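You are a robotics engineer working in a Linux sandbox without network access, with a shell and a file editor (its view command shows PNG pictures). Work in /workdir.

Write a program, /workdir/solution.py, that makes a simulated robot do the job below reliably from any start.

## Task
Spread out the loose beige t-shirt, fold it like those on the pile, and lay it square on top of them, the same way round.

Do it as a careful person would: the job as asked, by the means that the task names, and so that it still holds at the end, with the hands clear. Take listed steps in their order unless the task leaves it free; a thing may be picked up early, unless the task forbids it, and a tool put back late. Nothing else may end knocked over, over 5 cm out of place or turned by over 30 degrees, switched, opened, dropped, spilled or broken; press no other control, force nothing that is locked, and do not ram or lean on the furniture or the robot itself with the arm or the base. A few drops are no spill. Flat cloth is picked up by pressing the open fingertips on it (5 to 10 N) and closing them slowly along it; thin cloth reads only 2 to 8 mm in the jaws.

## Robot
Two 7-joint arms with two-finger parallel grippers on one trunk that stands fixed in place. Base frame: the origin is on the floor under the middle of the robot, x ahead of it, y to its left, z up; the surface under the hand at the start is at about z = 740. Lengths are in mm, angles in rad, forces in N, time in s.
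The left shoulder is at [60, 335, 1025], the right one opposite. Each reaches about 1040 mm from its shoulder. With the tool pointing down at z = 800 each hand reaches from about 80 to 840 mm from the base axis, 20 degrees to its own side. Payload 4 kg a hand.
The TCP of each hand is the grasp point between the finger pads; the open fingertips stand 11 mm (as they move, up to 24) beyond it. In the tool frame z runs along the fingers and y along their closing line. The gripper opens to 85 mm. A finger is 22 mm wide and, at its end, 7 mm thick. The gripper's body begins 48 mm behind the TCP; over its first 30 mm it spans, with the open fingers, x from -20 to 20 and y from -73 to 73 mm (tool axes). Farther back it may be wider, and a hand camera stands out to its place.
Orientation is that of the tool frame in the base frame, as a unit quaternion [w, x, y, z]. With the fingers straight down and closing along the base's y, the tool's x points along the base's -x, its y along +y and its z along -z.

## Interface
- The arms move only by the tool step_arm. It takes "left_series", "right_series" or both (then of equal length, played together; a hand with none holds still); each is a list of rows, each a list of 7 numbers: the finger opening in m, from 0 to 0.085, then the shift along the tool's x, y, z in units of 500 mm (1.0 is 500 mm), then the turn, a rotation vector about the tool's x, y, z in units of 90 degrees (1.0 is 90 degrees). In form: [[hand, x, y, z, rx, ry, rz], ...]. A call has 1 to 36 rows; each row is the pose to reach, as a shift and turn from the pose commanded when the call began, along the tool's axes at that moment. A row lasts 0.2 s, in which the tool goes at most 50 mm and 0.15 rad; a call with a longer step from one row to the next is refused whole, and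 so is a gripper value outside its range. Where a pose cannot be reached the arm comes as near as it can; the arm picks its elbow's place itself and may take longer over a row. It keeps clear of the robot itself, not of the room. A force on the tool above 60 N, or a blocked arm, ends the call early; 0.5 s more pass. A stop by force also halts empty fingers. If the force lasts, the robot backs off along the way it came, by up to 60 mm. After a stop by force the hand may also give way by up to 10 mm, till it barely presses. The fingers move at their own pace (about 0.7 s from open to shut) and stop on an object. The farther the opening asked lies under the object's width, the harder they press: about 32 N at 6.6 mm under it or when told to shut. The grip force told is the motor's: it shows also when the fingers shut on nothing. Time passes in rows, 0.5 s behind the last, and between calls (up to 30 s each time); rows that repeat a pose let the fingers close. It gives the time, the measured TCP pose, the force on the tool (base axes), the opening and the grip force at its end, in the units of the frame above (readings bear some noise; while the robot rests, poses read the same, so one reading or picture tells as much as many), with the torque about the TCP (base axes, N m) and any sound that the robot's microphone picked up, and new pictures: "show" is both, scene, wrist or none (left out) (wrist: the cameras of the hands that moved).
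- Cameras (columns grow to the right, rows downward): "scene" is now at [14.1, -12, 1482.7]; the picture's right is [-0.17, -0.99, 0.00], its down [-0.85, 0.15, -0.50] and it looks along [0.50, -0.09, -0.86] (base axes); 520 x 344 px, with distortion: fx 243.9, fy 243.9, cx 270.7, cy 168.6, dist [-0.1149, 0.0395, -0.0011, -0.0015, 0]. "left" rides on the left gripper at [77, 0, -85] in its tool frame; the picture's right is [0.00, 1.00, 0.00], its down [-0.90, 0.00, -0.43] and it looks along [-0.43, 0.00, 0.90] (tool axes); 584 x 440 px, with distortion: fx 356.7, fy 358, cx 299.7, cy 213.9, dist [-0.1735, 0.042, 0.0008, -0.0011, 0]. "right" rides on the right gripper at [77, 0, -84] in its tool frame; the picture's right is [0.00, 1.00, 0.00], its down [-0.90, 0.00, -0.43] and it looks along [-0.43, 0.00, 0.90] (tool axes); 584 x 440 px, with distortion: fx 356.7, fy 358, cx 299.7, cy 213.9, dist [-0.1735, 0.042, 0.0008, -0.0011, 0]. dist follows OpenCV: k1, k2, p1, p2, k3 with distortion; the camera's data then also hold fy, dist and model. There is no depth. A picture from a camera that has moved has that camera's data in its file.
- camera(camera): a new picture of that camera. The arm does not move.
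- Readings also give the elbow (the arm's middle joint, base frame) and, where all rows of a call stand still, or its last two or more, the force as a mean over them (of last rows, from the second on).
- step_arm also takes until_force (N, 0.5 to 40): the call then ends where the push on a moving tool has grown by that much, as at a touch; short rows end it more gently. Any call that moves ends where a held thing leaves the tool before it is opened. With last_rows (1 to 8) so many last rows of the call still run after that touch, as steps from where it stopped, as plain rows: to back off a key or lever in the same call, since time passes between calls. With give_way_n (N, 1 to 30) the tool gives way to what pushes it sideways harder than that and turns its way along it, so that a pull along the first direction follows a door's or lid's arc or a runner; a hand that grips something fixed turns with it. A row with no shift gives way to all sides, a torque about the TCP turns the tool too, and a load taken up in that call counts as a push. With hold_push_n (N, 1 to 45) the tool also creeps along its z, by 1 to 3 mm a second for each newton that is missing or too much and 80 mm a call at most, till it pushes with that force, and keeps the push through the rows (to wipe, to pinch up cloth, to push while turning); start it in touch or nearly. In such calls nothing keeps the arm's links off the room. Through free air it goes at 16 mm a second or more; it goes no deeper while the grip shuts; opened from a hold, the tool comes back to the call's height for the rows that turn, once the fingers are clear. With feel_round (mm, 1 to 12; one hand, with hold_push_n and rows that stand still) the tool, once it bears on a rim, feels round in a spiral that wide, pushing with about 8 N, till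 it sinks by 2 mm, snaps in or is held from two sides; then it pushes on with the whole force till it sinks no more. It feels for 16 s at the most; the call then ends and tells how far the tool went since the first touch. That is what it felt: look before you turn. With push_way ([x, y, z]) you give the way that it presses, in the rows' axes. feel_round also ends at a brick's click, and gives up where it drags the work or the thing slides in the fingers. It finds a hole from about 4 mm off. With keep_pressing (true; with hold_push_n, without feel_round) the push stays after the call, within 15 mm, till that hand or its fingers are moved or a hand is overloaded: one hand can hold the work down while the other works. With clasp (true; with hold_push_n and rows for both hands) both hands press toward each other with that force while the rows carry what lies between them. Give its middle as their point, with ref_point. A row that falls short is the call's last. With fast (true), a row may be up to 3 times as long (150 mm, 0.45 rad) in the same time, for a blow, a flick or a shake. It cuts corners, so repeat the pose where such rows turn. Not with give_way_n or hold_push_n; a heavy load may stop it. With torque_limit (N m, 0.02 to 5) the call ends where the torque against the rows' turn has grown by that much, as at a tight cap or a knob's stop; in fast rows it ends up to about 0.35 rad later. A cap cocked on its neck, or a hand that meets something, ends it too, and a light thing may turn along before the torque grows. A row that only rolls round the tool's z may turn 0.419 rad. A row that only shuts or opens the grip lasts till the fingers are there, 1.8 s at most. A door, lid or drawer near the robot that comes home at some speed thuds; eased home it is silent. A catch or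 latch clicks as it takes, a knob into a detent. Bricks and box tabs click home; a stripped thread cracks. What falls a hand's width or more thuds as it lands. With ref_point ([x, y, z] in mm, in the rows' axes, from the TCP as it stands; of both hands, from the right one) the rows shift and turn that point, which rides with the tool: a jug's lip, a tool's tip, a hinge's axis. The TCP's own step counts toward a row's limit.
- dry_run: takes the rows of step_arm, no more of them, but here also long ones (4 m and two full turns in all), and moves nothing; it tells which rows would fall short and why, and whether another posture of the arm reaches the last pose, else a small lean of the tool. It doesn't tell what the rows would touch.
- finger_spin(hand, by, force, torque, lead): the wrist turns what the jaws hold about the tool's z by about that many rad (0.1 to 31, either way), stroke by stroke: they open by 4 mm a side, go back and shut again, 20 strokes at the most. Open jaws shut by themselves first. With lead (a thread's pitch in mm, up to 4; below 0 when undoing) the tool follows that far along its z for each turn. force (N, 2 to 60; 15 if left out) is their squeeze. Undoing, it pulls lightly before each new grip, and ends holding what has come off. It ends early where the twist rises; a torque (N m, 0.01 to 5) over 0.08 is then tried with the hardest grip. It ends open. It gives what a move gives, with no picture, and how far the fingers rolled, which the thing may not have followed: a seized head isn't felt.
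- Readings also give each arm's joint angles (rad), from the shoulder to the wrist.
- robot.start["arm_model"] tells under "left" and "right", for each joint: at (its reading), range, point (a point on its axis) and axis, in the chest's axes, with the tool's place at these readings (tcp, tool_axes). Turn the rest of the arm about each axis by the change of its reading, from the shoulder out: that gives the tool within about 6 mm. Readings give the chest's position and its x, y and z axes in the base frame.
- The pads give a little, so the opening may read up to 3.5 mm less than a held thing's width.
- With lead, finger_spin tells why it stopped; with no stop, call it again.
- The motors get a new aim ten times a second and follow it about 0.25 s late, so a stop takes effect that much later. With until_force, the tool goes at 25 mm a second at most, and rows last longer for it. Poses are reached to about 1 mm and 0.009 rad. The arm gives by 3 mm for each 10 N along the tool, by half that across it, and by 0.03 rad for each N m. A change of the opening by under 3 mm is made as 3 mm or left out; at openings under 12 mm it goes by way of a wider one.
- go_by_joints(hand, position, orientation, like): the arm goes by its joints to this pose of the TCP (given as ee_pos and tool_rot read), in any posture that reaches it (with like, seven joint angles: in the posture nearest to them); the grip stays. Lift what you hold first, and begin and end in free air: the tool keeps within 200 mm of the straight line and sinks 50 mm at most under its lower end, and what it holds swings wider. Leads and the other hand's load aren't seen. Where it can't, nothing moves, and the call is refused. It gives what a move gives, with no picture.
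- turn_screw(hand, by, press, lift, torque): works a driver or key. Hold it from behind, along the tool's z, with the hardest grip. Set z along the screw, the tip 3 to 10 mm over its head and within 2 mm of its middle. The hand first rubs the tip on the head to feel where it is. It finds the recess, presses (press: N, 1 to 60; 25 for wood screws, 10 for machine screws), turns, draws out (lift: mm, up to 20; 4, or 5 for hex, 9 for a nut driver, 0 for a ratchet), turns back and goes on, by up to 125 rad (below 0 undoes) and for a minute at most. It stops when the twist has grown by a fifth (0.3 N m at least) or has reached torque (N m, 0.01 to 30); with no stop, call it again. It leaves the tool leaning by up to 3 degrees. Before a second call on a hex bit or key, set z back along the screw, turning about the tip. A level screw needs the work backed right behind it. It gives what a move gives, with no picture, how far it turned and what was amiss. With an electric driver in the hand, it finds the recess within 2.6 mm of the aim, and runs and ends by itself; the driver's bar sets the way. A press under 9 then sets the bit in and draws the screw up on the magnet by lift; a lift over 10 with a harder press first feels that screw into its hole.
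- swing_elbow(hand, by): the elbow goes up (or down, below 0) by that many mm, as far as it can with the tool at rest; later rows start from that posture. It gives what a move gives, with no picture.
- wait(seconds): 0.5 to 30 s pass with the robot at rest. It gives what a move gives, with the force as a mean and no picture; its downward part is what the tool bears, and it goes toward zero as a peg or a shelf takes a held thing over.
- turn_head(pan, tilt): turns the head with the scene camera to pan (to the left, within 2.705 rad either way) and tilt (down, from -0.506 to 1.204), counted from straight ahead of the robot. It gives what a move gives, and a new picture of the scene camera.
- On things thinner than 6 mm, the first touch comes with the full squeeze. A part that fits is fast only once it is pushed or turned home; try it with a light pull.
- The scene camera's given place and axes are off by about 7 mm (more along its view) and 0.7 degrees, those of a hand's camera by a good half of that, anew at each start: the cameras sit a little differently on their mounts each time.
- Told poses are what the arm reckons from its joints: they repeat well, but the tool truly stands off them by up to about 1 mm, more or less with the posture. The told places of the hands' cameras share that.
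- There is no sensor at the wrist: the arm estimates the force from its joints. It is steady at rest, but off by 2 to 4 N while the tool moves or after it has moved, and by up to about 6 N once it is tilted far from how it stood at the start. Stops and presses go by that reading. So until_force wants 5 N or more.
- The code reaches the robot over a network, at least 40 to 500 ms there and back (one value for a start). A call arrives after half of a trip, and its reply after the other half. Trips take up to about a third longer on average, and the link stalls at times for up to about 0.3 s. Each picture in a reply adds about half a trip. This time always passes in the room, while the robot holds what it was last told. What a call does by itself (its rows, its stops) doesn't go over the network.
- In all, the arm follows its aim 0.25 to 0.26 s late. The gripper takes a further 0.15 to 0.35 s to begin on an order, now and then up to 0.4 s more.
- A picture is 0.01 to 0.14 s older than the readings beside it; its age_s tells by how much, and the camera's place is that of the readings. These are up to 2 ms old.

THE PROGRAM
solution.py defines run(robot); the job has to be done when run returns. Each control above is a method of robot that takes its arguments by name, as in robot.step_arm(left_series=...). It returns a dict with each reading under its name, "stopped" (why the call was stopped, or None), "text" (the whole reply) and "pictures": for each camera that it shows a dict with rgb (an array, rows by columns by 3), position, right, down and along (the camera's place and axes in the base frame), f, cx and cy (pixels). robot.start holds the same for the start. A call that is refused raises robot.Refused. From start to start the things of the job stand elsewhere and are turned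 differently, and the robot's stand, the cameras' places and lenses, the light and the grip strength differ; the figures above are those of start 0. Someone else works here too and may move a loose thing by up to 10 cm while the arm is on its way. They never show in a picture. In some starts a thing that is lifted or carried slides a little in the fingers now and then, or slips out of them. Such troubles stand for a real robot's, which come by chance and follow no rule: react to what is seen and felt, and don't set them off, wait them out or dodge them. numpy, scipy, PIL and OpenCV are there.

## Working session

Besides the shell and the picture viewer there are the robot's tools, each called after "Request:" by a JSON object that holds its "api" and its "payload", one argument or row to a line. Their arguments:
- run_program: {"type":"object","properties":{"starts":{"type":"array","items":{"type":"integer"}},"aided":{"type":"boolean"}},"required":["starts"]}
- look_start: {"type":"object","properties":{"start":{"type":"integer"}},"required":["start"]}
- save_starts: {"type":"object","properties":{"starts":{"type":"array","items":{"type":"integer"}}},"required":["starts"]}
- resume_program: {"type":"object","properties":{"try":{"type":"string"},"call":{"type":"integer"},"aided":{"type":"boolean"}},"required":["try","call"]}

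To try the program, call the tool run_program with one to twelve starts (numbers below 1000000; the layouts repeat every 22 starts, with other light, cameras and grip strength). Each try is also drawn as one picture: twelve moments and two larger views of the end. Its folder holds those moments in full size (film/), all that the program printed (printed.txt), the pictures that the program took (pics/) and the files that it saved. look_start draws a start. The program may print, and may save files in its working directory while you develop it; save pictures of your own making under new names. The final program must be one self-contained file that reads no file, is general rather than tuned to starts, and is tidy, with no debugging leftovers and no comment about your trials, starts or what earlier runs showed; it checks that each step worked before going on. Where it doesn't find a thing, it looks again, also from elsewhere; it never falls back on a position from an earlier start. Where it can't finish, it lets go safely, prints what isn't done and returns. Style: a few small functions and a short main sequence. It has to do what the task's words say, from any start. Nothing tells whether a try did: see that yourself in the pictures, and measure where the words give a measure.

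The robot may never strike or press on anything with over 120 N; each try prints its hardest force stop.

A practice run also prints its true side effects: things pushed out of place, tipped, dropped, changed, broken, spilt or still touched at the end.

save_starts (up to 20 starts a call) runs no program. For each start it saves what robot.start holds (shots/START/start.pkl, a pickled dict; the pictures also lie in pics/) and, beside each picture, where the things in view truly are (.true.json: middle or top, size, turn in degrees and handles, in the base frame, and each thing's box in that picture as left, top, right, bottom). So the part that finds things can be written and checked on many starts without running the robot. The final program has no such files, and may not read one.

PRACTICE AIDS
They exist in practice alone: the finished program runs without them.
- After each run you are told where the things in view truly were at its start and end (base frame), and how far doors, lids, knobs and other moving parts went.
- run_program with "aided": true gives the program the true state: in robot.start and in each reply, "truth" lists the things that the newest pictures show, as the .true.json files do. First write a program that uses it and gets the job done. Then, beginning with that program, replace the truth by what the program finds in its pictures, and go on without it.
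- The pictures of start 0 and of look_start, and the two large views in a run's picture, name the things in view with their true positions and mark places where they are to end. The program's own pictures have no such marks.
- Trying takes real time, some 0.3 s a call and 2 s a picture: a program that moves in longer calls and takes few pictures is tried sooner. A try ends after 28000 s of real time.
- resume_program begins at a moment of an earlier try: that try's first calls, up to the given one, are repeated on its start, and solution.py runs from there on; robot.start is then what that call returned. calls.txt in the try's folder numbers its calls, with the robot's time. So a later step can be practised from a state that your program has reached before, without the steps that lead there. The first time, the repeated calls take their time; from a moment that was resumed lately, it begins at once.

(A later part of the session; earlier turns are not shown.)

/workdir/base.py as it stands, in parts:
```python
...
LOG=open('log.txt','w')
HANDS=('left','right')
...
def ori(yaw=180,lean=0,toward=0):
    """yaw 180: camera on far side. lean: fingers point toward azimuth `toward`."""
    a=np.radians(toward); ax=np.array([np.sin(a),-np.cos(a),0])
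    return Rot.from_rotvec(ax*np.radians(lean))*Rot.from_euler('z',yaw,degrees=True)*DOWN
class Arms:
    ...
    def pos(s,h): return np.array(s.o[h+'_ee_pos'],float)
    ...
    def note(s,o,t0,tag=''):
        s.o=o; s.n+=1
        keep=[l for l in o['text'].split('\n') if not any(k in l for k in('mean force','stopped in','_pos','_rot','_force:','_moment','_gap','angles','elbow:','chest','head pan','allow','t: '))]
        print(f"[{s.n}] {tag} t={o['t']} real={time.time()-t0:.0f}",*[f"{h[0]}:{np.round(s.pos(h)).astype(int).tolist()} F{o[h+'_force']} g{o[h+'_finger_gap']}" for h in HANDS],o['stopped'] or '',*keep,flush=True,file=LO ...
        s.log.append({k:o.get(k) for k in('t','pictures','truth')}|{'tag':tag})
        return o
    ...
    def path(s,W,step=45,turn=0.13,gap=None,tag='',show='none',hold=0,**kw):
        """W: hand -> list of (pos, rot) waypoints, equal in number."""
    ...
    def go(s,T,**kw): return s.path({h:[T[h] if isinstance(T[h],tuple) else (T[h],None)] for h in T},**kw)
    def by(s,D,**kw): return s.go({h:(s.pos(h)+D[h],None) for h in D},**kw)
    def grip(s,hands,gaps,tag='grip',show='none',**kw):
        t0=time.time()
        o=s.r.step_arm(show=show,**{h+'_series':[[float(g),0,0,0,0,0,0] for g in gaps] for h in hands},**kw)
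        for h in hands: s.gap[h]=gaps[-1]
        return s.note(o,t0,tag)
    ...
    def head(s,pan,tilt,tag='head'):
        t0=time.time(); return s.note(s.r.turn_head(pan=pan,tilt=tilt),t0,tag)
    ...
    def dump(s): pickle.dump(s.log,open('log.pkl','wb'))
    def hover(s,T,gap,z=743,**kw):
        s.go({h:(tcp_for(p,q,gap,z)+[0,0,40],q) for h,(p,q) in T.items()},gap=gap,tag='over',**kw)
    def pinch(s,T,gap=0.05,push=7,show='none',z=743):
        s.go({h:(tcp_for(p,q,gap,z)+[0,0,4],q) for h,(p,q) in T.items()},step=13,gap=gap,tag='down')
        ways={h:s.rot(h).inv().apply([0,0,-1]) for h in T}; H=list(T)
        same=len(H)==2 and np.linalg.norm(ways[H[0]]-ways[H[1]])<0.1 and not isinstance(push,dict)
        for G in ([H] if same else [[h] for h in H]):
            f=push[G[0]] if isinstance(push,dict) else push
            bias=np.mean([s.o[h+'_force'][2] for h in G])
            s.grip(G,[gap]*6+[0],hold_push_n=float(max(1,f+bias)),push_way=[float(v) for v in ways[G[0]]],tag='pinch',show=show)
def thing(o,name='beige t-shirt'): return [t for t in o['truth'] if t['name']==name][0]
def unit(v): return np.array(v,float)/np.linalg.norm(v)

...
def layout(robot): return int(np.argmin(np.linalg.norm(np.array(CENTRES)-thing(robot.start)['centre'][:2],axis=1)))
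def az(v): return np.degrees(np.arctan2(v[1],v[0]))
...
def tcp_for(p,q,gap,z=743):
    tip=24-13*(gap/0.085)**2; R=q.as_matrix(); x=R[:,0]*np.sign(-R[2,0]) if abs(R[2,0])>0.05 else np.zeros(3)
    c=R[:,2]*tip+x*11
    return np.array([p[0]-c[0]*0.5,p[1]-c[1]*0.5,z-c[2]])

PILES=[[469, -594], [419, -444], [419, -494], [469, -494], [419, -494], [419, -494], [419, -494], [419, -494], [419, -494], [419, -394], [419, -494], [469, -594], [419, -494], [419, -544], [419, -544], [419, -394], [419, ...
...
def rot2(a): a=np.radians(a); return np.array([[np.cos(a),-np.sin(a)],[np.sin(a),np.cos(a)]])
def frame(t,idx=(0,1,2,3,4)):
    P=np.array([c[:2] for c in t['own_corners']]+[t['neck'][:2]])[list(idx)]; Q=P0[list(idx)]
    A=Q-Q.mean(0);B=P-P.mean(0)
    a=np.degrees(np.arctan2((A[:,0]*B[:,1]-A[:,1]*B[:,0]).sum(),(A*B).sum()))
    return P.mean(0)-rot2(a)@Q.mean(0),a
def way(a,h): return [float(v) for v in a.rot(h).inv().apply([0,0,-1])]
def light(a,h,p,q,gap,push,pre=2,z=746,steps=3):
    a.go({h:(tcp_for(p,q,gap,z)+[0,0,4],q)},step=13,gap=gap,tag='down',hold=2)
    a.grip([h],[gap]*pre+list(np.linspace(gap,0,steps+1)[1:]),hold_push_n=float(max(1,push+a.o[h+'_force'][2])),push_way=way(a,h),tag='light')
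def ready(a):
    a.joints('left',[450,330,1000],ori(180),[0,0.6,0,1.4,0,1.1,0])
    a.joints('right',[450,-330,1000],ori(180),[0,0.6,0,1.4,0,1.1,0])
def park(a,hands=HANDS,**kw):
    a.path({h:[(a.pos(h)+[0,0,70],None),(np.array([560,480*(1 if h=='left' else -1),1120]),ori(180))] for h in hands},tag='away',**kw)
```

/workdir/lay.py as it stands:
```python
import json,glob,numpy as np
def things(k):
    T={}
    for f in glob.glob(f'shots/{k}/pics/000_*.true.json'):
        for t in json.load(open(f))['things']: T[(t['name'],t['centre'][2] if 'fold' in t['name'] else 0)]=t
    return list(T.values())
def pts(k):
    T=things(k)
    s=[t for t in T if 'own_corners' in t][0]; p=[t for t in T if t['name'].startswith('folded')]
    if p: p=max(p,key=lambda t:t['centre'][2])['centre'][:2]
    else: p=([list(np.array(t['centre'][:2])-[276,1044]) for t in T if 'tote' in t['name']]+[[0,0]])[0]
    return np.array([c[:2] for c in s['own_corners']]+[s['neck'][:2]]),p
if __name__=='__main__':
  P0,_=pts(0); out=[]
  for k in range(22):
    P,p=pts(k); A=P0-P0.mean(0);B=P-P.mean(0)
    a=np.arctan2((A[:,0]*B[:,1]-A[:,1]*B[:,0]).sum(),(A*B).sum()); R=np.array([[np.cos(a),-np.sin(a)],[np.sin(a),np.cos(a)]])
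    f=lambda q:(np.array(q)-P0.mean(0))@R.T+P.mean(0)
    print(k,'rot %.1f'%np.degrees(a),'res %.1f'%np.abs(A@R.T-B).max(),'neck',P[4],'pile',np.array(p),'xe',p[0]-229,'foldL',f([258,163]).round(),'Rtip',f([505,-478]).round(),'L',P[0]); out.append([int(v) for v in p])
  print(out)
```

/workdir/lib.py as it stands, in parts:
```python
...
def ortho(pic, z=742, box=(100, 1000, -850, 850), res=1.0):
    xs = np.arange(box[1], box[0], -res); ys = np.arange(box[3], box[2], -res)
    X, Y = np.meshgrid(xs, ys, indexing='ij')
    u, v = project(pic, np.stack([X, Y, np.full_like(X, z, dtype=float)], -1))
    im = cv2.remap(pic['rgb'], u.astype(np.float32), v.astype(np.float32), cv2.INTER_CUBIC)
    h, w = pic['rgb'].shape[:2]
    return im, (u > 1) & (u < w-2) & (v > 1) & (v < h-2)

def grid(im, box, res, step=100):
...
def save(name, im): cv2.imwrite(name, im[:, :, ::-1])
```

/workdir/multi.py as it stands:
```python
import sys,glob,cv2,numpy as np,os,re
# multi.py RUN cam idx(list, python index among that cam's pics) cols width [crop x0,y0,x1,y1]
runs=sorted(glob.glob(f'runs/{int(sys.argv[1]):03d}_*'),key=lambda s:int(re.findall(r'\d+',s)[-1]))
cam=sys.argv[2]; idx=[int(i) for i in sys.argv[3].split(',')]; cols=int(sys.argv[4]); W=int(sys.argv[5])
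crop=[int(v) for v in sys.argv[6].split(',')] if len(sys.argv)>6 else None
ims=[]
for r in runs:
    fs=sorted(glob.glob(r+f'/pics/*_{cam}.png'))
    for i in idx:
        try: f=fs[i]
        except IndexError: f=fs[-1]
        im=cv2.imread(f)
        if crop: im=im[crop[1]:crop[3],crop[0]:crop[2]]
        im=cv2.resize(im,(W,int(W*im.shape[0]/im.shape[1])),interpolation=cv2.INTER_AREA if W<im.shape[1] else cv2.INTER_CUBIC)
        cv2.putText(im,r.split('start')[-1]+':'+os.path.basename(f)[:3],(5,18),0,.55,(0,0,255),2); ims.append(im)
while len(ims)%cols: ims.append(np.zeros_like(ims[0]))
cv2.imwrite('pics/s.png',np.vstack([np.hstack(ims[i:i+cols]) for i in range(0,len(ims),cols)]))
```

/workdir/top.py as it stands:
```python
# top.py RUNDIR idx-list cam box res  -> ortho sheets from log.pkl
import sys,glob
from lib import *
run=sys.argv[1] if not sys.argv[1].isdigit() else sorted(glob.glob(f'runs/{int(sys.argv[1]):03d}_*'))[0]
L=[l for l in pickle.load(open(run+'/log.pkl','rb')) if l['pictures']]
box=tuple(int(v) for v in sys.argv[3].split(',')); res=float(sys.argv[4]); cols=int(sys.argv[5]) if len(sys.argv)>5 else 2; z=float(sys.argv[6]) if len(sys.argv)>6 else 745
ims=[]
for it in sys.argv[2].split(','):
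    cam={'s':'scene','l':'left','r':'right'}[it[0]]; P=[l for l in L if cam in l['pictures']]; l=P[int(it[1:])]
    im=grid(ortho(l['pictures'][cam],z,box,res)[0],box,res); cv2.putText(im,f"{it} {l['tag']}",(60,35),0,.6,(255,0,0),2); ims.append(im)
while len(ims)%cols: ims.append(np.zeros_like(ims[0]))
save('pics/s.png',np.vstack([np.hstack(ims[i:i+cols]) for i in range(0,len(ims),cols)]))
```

View /workdir/pics/s.png

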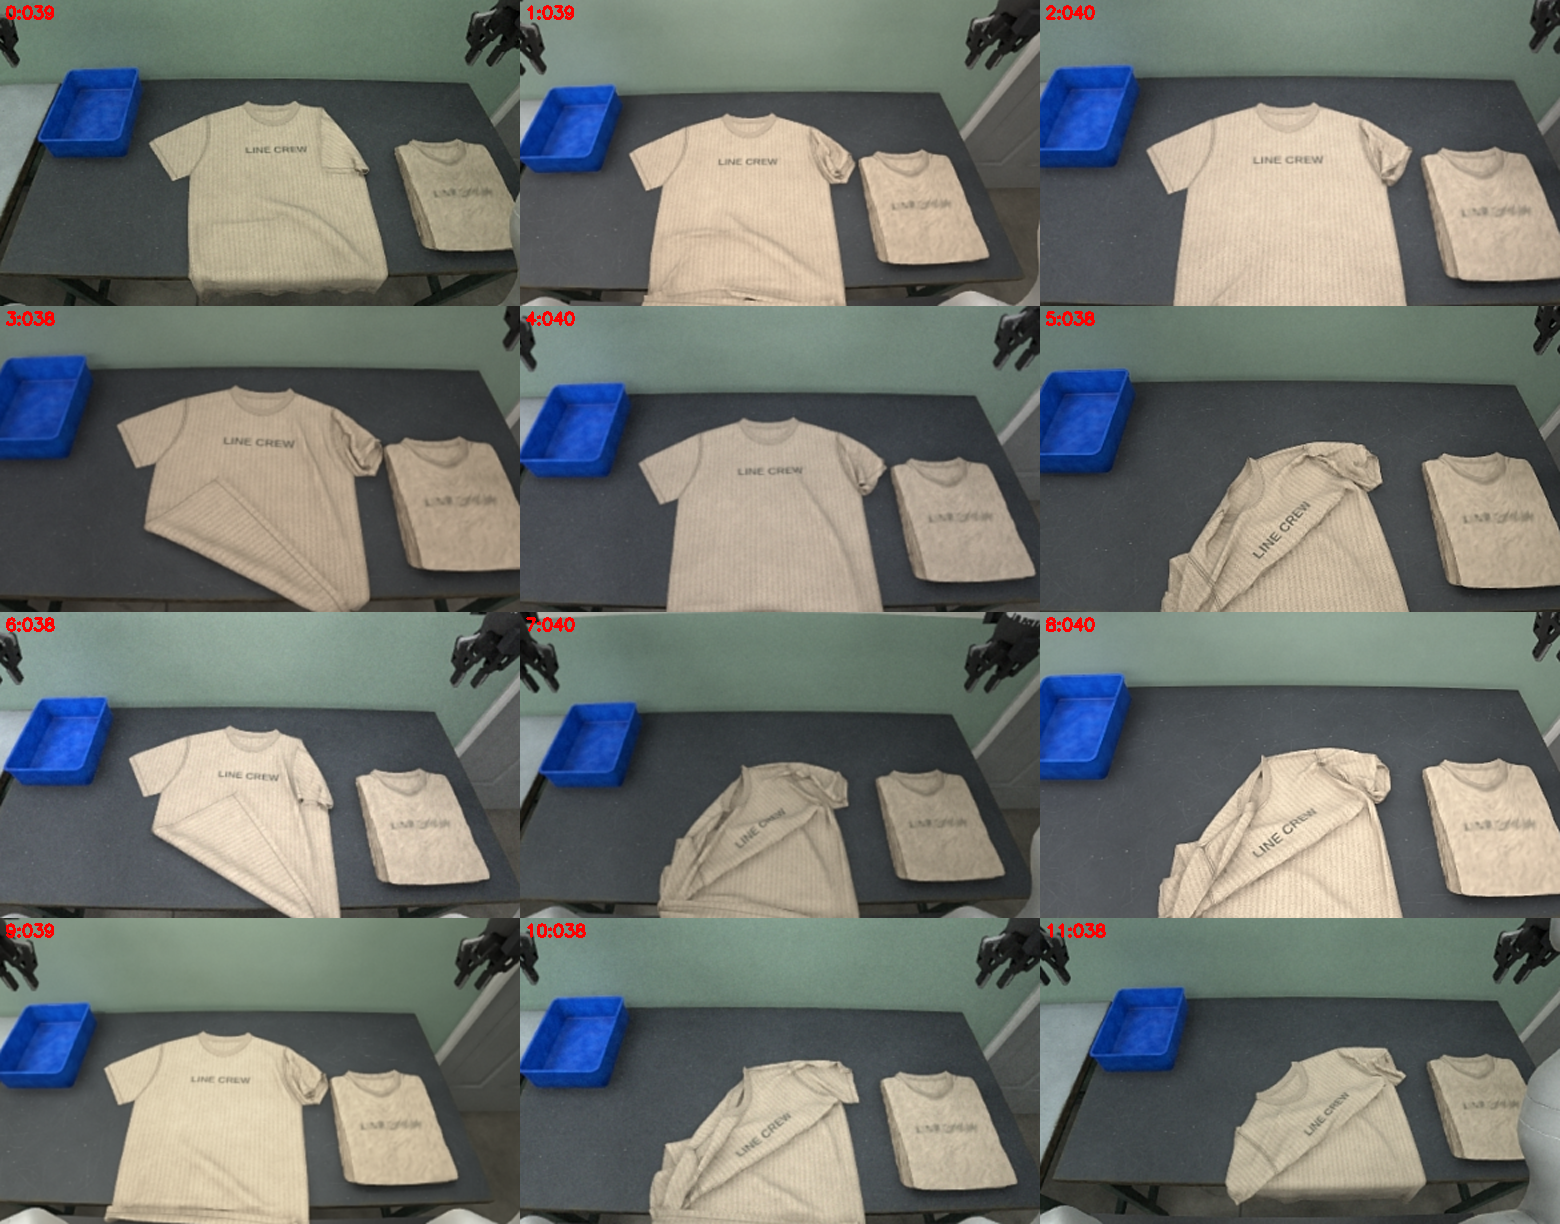

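```bash
cd /workdir && cat > tops.py <<'E'
# tops.py RUN cam+idx box(rel. to neck guess or abs) res cols : ortho across the starts of a batch
import sys,glob,re
from lib import *
from lay import pts
runs=sorted(glob.glob(f'runs/{int(sys.argv[1]):03d}_*'),key=lambda s:int(re.findall(r'\d+',s)[-1]))
rel=[int(v) for v in sys.argv[3].split(',')]; res=float(sys.argv[4]); cols=int(sys.argv[5]); ims=[]
only=[int(v) for v in sys.argv[6].split(',')] if len(sys.argv)>6 else None
for r in runs:
    k=int(r.split('start')[-1])
    if only and k not in only: continue
    p=pts(k%22)[1]; p=p if p[0] else [419,-494]
    box=(p[0]-229+rel[0],p[0]-229+rel[1],p[1]+490+rel[2],p[1]+490+rel[3])
    L=[l for l in pickle.load(open(r+'/log.pkl','rb')) if l['pictures']]
    for it in sys.argv[2].split(','):
        cam={'s':'scene','l':'left','r':'right'}[it[0]]; P=[l for l in L if cam in l['pictures']]; l=P[min(int(it[1:]),len(P)-1)]
        im=grid(ortho(l['pictures'][cam],745,box,res)[0],box,res); cv2.putText(im,f"{k} {it} {l['tag']}",(50,35),0,.6,(255,0,0),2); ims.append(im)
while len(ims)%cols: ims.append(np.zeros_like(ims[0]))
save('pics/s.png',np.vstack([np.hstack(ims[i:i+cols]) for i in range(0,len(ims),cols)]))
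E
python tops.py 10 s3 230,720,-470,30 1.3 4; cp pics/s.png pics/s1.png; cut -c1-200 runs/010_start2/log.txt
```

```text
VARIANT 0.036 3 2 0
[1] joints t=8.3 real=5 l:[450, 330, 1000] F[0.1, 0.7, 0.8] g85.2 r:[427, -172, 1076] F[0.0, 0.5, 0.2] g85.2 
[-0.253, 0.264, -0.319, 1.721, 0.089, 1.173, -0.087]
[2] joints t=16.9 real=5 l:[450, 330, 1000] F[0.3, 0.6, 0.4] g85.2 r:[450, -330, 1000] F[0.4, 2.1, 0.5] g85.2 
[-0.23, 0.26, -0.291, 1.724, 0.082, 1.169, -0.082]
[3] head t=18.6 real=2 l:[450, 330, 1000] F[0.3, 0.5, 0.3] g85.2 r:[450, -330, 1000] F[0.3, 2.1, 0.5] g85.2 
[4] over t=21.5 real=2 l:[580, 203, 807] F[-1.1, -2.9, -0.3] g40.0 r:[629, -133, 807] F[-1.9, -0.2, 0.4] g40.0 
[5] down t=23.5 real=6 l:[580, 204, 773] F[-1.8, -1.5, -1.0] g40.0 r:[629, -134, 774] F[-0.4, 0.0, 1.3] g40.0 
[6] press t=25.2 real=14 l:[580, 204, 766] F[-2.5, -1.9, 6.6] g40.4 r:[629, -134, 767] F[-0.9, -0.8, 1.8] g40.0 
[7] drag t=28.2 real=31 l:[777, 196, 766] F[-3.8, -2.9, 5.5] g40.4 r:[786, -144, 766] F[-5.2, 0.2, 5.0] g40.4 
[8] away t=32.2 real=18 l:[558, 479, 1116] F[-0.7, -0.2, 1.0] g40.0 r:[562, -481, 1118] F[0.6, 1.1, 1.3] g40.0 
   truth [[656.0, 370.0, 747.0], [880.0, -66.0, 742.0], [602.0, -123.0, 753.0], [701.0, 358.0, 741.0]] [823.0, -3.0, 742.0] 0.53 774.0 [[430.0, 249.0, 741.0], [559.0, -253.0, 747.0], [880.0, -66.0, 74
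frame [-7.74811129 -0.35683199] 0.026644972962428848
[10] over t=36.9 real=4 l:[558, 480, 1116] F[-0.2, -0.6, 1.4] g40.0 r:[606, -149, 812] F[0.9, 0.7, 0.9] g36.0 
[11] down t=38.9 real=7 l:[558, 479, 1116] F[-0.1, -0.2, 1.3] g40.0 r:[607, -149, 778] F[0.1, 1.2, 2.1] g36.0 
[12] light t=47.9 real=114 l:[558, 479, 1116] F[-0.1, -0.3, 1.2] g40.0 r:[607, -149, 771] F[1.1, 0.6, 5.0] g2.8 
[13] up t=49.7 real=27 l:[558, 479, 1116] F[0.1, -0.4, 1.1] g40.0 r:[620, -205, 848] F[-0.1, 1.3, -0.8] g2.4 
[14] flip t=52.4 real=34 l:[558, 479, 1116] F[0.2, -0.4, 0.5] g40.0 r:[695, -355, 774] F[-0.8, 2.1, 0.9] g2.4 
[15] grip t=53.9 real=16 l:[558, 479, 1116] F[0.2, -0.5, 0.2] g40.0 r:[695, -356, 773] F[-0.3, 1.5, -0.1] g30.4 
[16] away t=57.4 real=12 l:[558, 479, 1116] F[-0.5, -0.6, 0.6] g40.0 r:[558, -482, 1119] F[1.3, 1.5, -0.1] g30.4 
   truth [[649.0, 356.0, 748.0], [891.0, -75.0, 742.0], [675.0, -330.0, 758.0], [695.0, 345.0, 741.0]] [830.0, -13.0, 742.0] 0.57 770.0 [[427.0, 225.0, 753.0], [684.0, -347.0, 744.0], [891.0, -75.0, 7
[18] over t=61.9 real=5 l:[648, 324, 807] F[-0.9, -1.3, -0.4] g36.0 r:[858, -60, 806] F[-1.8, -0.2, 0.3] g36.4 
[19] down t=63.5 real=5 l:[649, 324, 808] F[-0.6, -1.6, -0.1] g36.0 r:[859, -58, 768] F[-0.6, -0.3, 0.0] g50.4 
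[20] pinch t=70.7 real=101 l:[649, 324, 808] F[-0.6, -1.6, 0.0] g36.0 r:[860, -57, 766] F[-2.2, -0.4, 7.0] g4.4 
[21] down t=72.5 real=30 l:[650, 324, 774] F[-1.3, -2.5, 0.5] g36.0 r:[860, -57, 766] F[-2.2, -0.4, 7.1] g4.4 
[22] light t=80.9 real=117 l:[652, 322, 769] F[1.5, -4.4, 3.2] g4.0 r:[860, -57, 766] F[-2.1, -0.5, 7.0] g4.4 
[23] peel t=83.0 real=31 l:[579, 309, 836] F[0.0, -1.9, 0.8] g3.6 r:[756, -82, 854] F[-1.9, 0.1, 0.3] g4.0 
[24] unfold t=88.5 real=69 l:[170, 220, 780] F[1.0, 0.9, 0.5] g3.6 r:[170, -215, 779] F[2.7, 4.2, 0.6] g4.0 
[25] grip t=90.3 real=25 l:[170, 220, 780] F[0.6, 1.6, 0.5] g40.8 r:[170, -215, 780] F[1.8, 3.0, 0.3] g40.0 
[26] away t=93.6 real=23 l:[450, 401, 1049] F[-0.6, -0.8, 1.6] g40.8 r:[452, -399, 1050] F[-0.7, 0.4, 1.2] g40.0 
[27] away t=95.9 real=16 l:[559, 480, 1121] F[-0.1, 0.4, 0.7] g40.8 r:[559, -480, 1121] F[-0.6, 1.8, 0.2] g40.0 
   truth [[174.0, 230.0, 750.0], [164.0, -223.0, 745.0], [582.0, -319.0, 755.0], [622.0, 348.0, 741.0]] [753.0, -10.0, 742.0] 0.93 771.0 [[130.0, 226.0, 751.0], [131.0, -230.0, 747.0], [601.0, -336.0,
```

View /workdir/pics/s1.png

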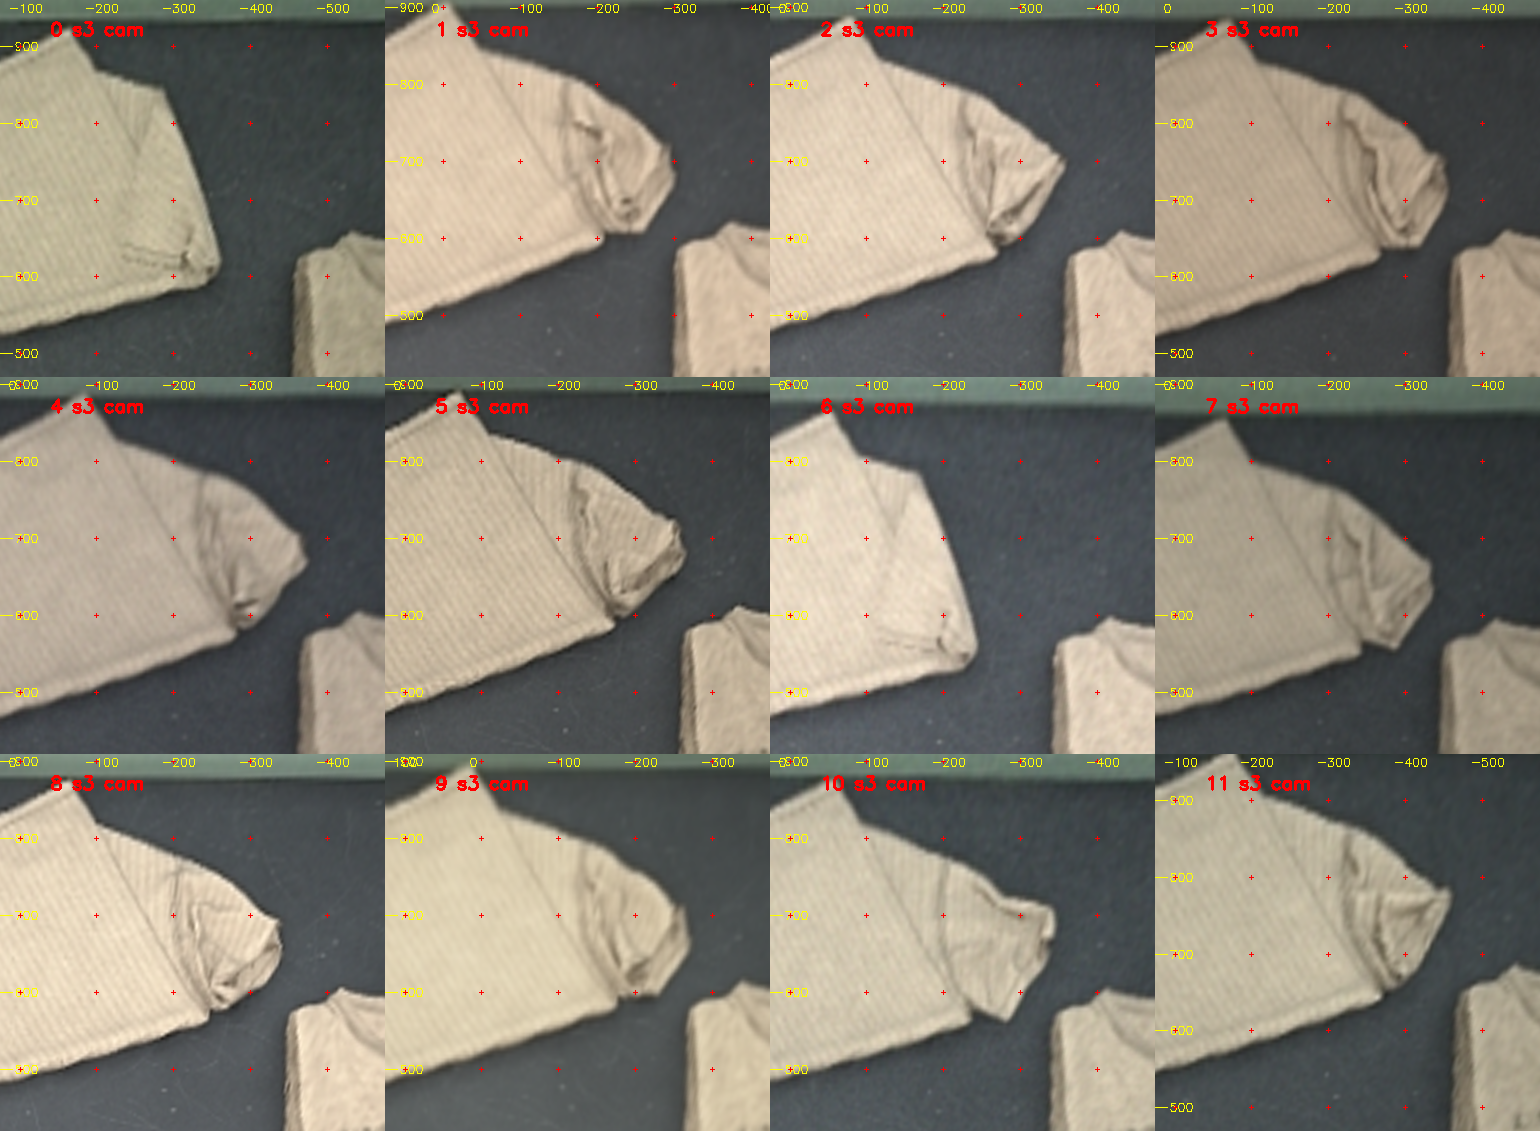

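View /workdir/runs/010_start2/film.png

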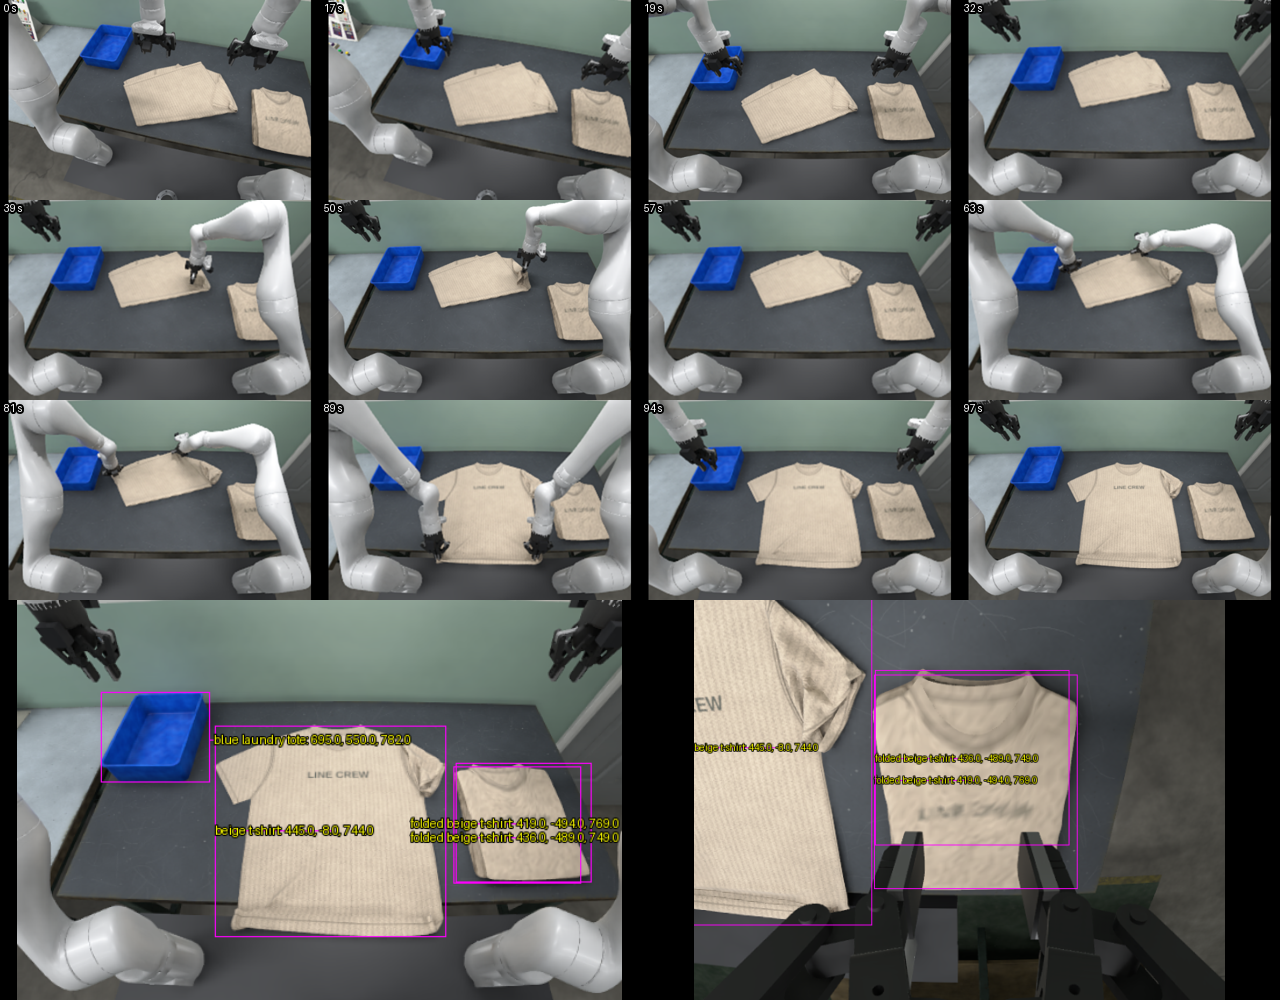

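```bash
cd /workdir && python top.py 10 s-1 80,900,-450,450 0.8 1 2>/dev/null; python top.py runs/010_start2 s-1 80,900,-450,450 0.8 1 742; cp pics/s.png pics/s1.png; python multi.py 10 left -1 4 390; grep -h -o "truth.*" runs/010_start2/log.txt | tail -1
```

```text
truth [[174.0, 230.0, 750.0], [164.0, -223.0, 745.0], [582.0, -319.0, 755.0], [622.0, 348.0, 741.0]] [753.0, -10.0, 742.0] 0.93 771.0 [[130.0, 226.0, 751.0], [131.0, -230.0, 747.0], [601.0, -336.0, 753.0], [612.0, 358.0, 741.0]]
```

View /workdir/pics/s1.png

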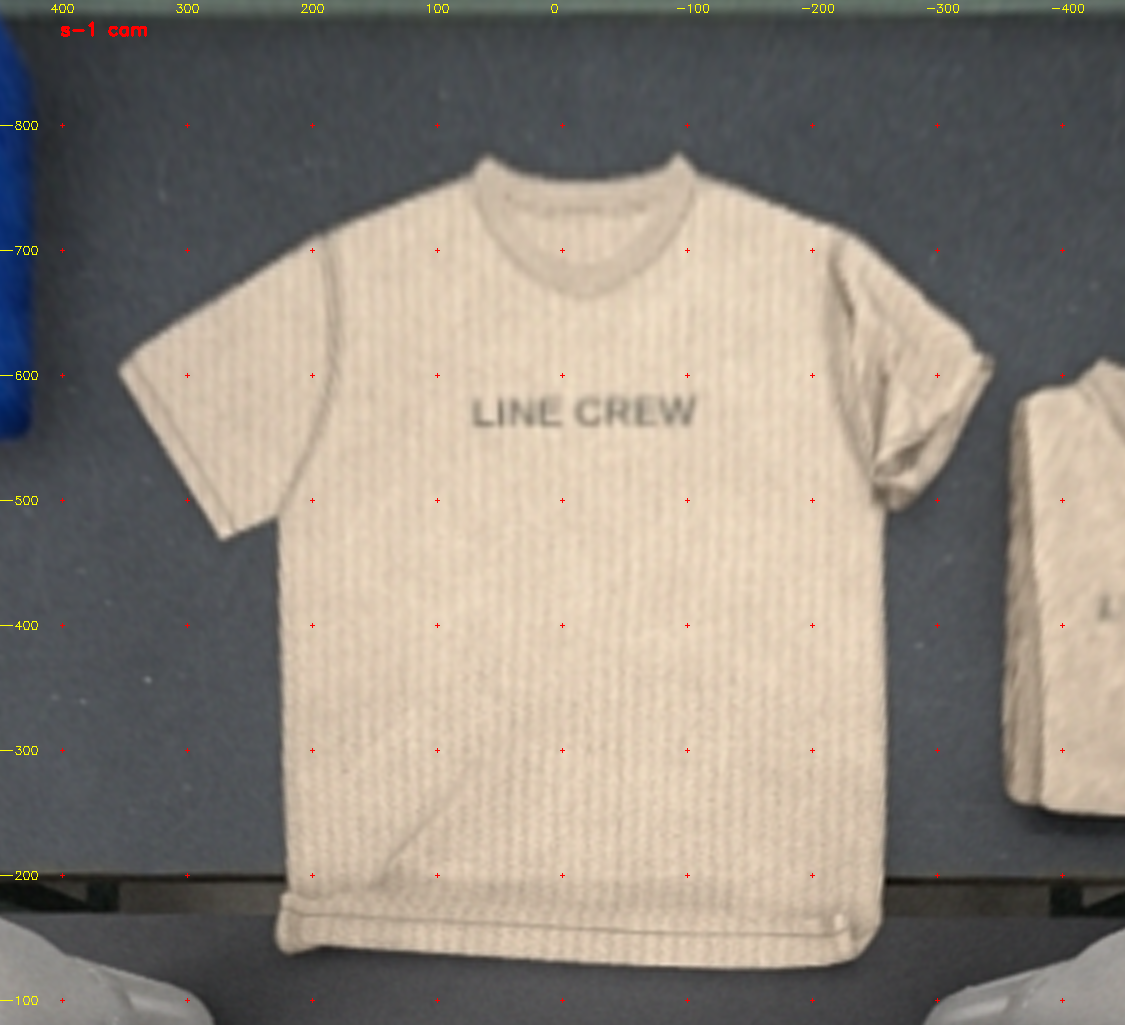

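View /workdir/pics/s.png

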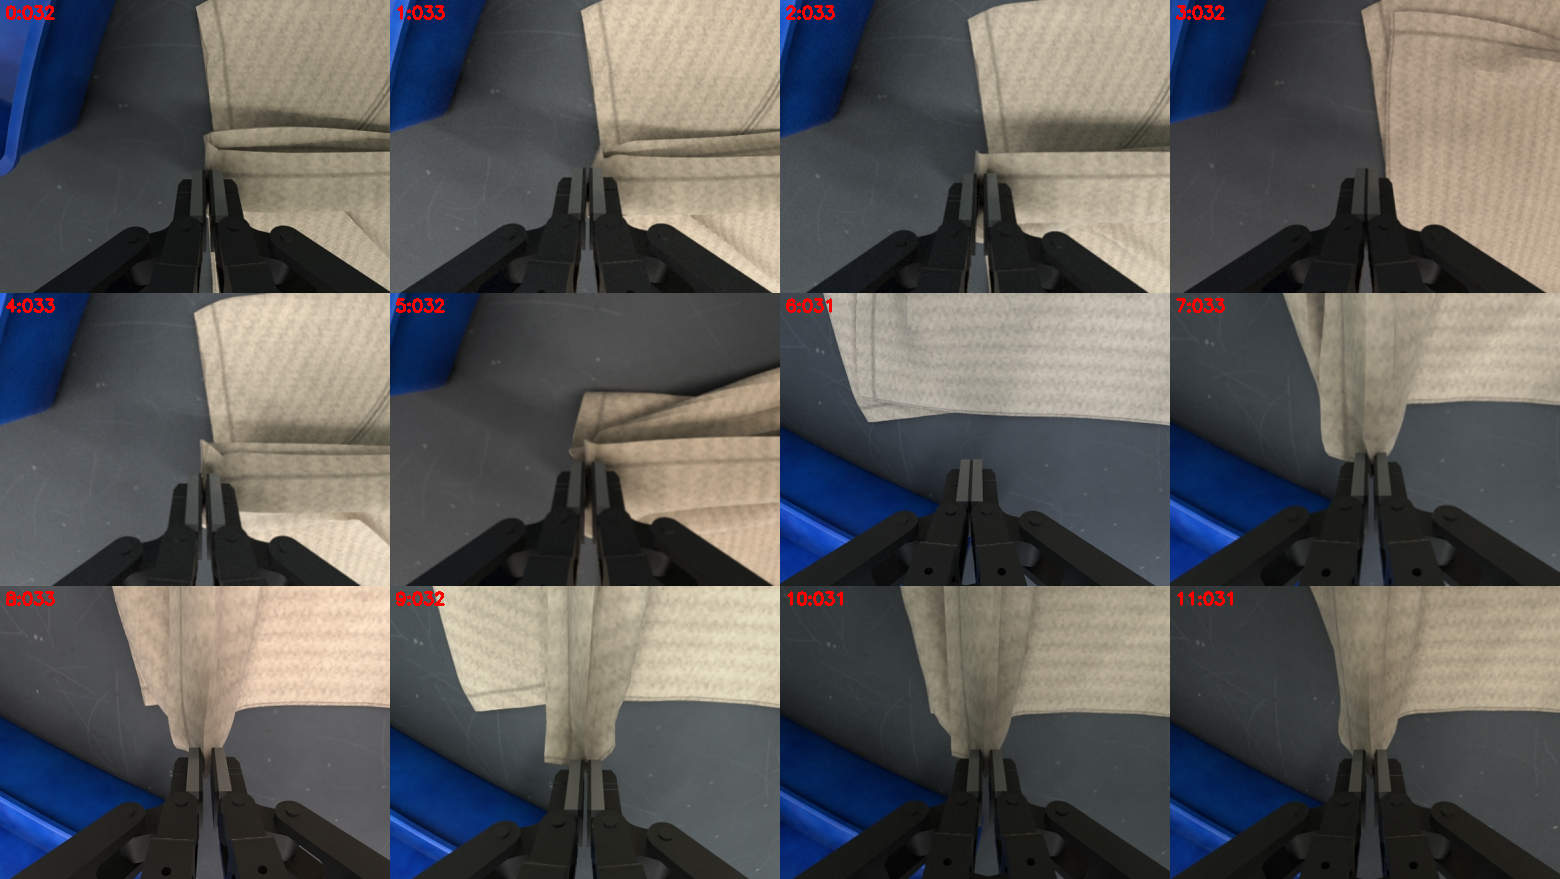

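```bash
cd /workdir && cat >> base.py <<'E'
def down(a,T,gap,z=745):
    a.go({h:(tcp_for(p,q,gap,z)+[0,0,4],q) for h,(p,q) in T.items()},step=13,gap=gap,tag='down',hold=2)
def pushkw(a,H,f): return dict(hold_push_n=float(max(1,f+np.mean([a.o[h+'_force'][2] for h in H]))),push_way=way(a,H[0]))
def drag(a,pts,o,th,goal):
    F=lambda p,o,th:o+rot2(th)@np.array(p,float); q=ori(180,35,0)
    T={h:(F(pts[h],o,th),q) for h in HANDS}
    a.hover(T,0.04); down(a,T,.04); kw=pushkw(a,HANDS,6)
    a.grip(HANDS,[.04]*4,tag='press',**kw)
    a.by({h:[*(F(pts[h],goal,0)-T[h][0]),0] for h in HANDS},step=20,tag='drag',**kw)
E
cat > e7.py <<'E'
def run(robot):
    a=Arms(robot)
    try:
        t=thing(robot.start); k=layout(robot); pile=PILES[k]; xe=pile[0]-229; yc=pile[1]+465
        sv=k%3; anchor=k%2; force=[2.5,5][(k//2)%2]; diag=k//6
        print('VARIANT',sv,anchor,force,diag,file=LOG)
        ready(a); a.head(0,1.0)
        o,th=frame(t); F=lambda p:o+rot2(th)@np.array(p,float); goal=np.array([xe+650,yc])
        drag(a,{'left':(-54,200),'right':(-45,-140)},o,th,goal)
        park(a); t=thing(a.cam()); o,th=frame(t); print('frame',o-goal,th,file=LOG)
        # sleeve
        p,y0,end,y1=[((-226,-156),180-15,(-150,-358),180+51),((-226,-180),90-9,(-200,-335),90-9-113),((-222,-152),90-9,(-178,-352),90-9-113)][sv]
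        if sv: y0+=180; y1+=180
        q=ori(y0+th); p=F(p); gap=.04
        a.hover({'right':(p,q)},gap,z=752); light(a,'right',p,q,gap,4,3,z=752,steps=1)
        S=a.pos('right'); E=np.array([*F(end),770])
        a.path({'right':[((S+E)/2+[0,0,105],ori(th+(y0+y1)/2,15,30)),(E,ori(th+y1,30,30))]},step=30,tag='flip')
        a.grip(['right'],[.04]); a.by({'right':[-15,-25,3]},step=15); park(a,['right']); t=thing(a.cam())
        # hem
        L,R=np.array(t['own_corners'])[:2,:2]; e=unit(L-R); n=np.array([e[1],-e[0]]); yaw=az(n)
        TR=(R+e*14-n*14,ori(180+yaw+35,58,yaw+35)) if diag else (R+e*14-n*18,ori(180+yaw,42,yaw))
        TL=(L-e*20-n*30,ori(180+yaw,20,yaw))
        a.hover({'left':TL,'right':TR},.05); a.pinch({'right':TR})
        S=a.pos('right'); a.path({'right':[(S+[0,0,20],None),(S+[*(e*50-n*30),20],None),(S+[*(e*50-n*30),8],None)]},step=20,tag='slack',hold=2)
        if anchor: a.grip(['right'],[0]*6,keep_pressing=True,tag='anchor',**pushkw(a,['right'],12))
        a.grip(['left'],[.015]); down(a,{'left':TL},.015,748); kw=pushkw(a,['left'],force)
        a.grip(['left'],[.015]*5,tag='press',**kw); a.by({'left':[*(e*50),0]},step=10,tag='slide',**kw)
        a.by({'left':[-30,0,110]},tag='up',gap=.05,show='wrist')
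        L2=np.array(thing(a.o)['own_corners'][0][:2]); print('slid',L2-L,np.array(thing(a.o)['own_corners'][3])-t['own_corners'][3],file=LOG)
        TL=(L2-e*15-n*12,ori(270+yaw)); a.hover({'left':TL},.05); a.pinch({'left':TL})
        S={h:a.pos(h) for h in HANDS}; E={'left':np.array([*F((-672,225)),772]),'right':np.array([*F((-668,-225)),772])}
        M={'left':np.array([*F((-390,260)),985]),'right':np.array([*F((-300,-190)),1100])}
        yr0=180+yaw+35*diag; yr1=180+th+(180 if not diag else 145)
        def wp(s):
            P={h:S[h]+(M[h]-S[h])*2*s if s<=.5 else M[h]+(E[h]-M[h])*(2*s-1) for h in HANDS}
            lr=np.interp(s,[0,.5,1],[58 if diag else 42,5,-30]); tw=np.interp(s,[0,.5,1],[yaw+35*diag,10,0])
            return {'left':(P['left'],ori(270+yaw+(th-yaw)*s,np.interp(s,[0,.5,1],[0,0,-30]),0)),'right':(P['right'],ori(yr0+(yr1-yr0)*s,lr,tw))}
        a.go(wp(.2),step=35,tag='peel',show='both')
        B=[wp(s) for s in(.35,.5,.65,.8,1)]
        a.path({h:[b[h] for b in B] for h in HANDS},step=40,turn=.14,tag='unfold',show='scene')
        a.grip(HANDS,[.04]); a.by({h:[-30,0,0] for h in HANDS},step=15,tag='sweep')
        a.path({h:[(a.pos(h)+[0,0,80],None),(np.array([450,400*(1 if h=='left' else -1),1050]),ori(270))] for h in HANDS},tag='away')
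        park(a); a.cam()
    finally: a.dump()
E
cat base.py e7.py > solution.py; python -c "
import pickle;s=pickle.load(open('shots/0/start.pkl','rb'));print(s['arm_model'])"
```

```text
{'left': {'at': [0.07592, 0.54367, -0.503, 1.36572, 0.2632, 1.29573, 2.55237], 'range': [[-3.05433, 3.05433], [-2.19911, 2.19911], [-3.05433, 3.05433], [0.03491, 2.53073], [-3.05433, 3.05433], [-2.04204, 2.04204], [-3.05433, 3.05433]], 'point': [[60.0, 330.0, -128.4], [60.4, 335.4, 0.0], [169.4, 333.5, 180.0], [274.9, 319.8, 361.7], [438.8, 203.1, 307.1], [523.6, 146.4, 278.6], [523.9, 146.2, 111.1]], 'axis': [[0.0, 0.0, -1.0], [0.0759, 0.9971, 0.0], [0.5158, -0.0393, 0.8558], [0.4778, 0.8423, -0.2494], [0.8012, -0.5343, -0.2694], [0.5551, 0.8318, 0.0012], [0.0026, -0.0003, -1.0]], 'slides': [False, False, False, False, False, False, False], 'tcp': [524.3, 146.1, -30.9], 'tool_axes': [[-1.0, -0.0007, -0.0026], [-0.0007, 1.0, -0.0003], [0.0026, -0.0003, -1.0]]}, 'right': {'at': [-0.72082, 0.67335, -1.46817, 1.59541, 0.67195, 1.48685, 2.35637], 'range': [[-3.05433, 3.05433], [-2.19911, 2.19911], [-3.05433, 3.05433], [0.03491, 2.53073], [-3.05433, 3.05433], [-2.04204, 2.04204], [-3.05433, 3.05433]], 'point': [[60.0, -330.0, -128.4], [56.5, -334.0, 0.0], [150.8, -425.4, 164.5], [246.1, -508.2, 332.9], [389.7, -357.7, 319.5], [464.3, -282.9, 310.7], [464.2, -282.7, 143.2]], 'axis': [[0.0, 0.0, 1.0], [0.66, 0.7513, 0.0], [-0.4685, 0.4116, -0.7817], [-0.5166, 0.5902, 0.6203], [-0.7049, -0.7044, 0.0832], [-0.7068, 0.7074, 0.0], [-0.0005, -0.0005, 1.0]], 'slides': [False, False, False, False, False, False, False], 'tcp': [464.3, -282.6, 1.2], 'tool_axes': [[-1.0, 0.0001, -0.0005], [0.0001, 1.0, 0.0005], [0.0005, 0.0005, -1.0]]}}
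```

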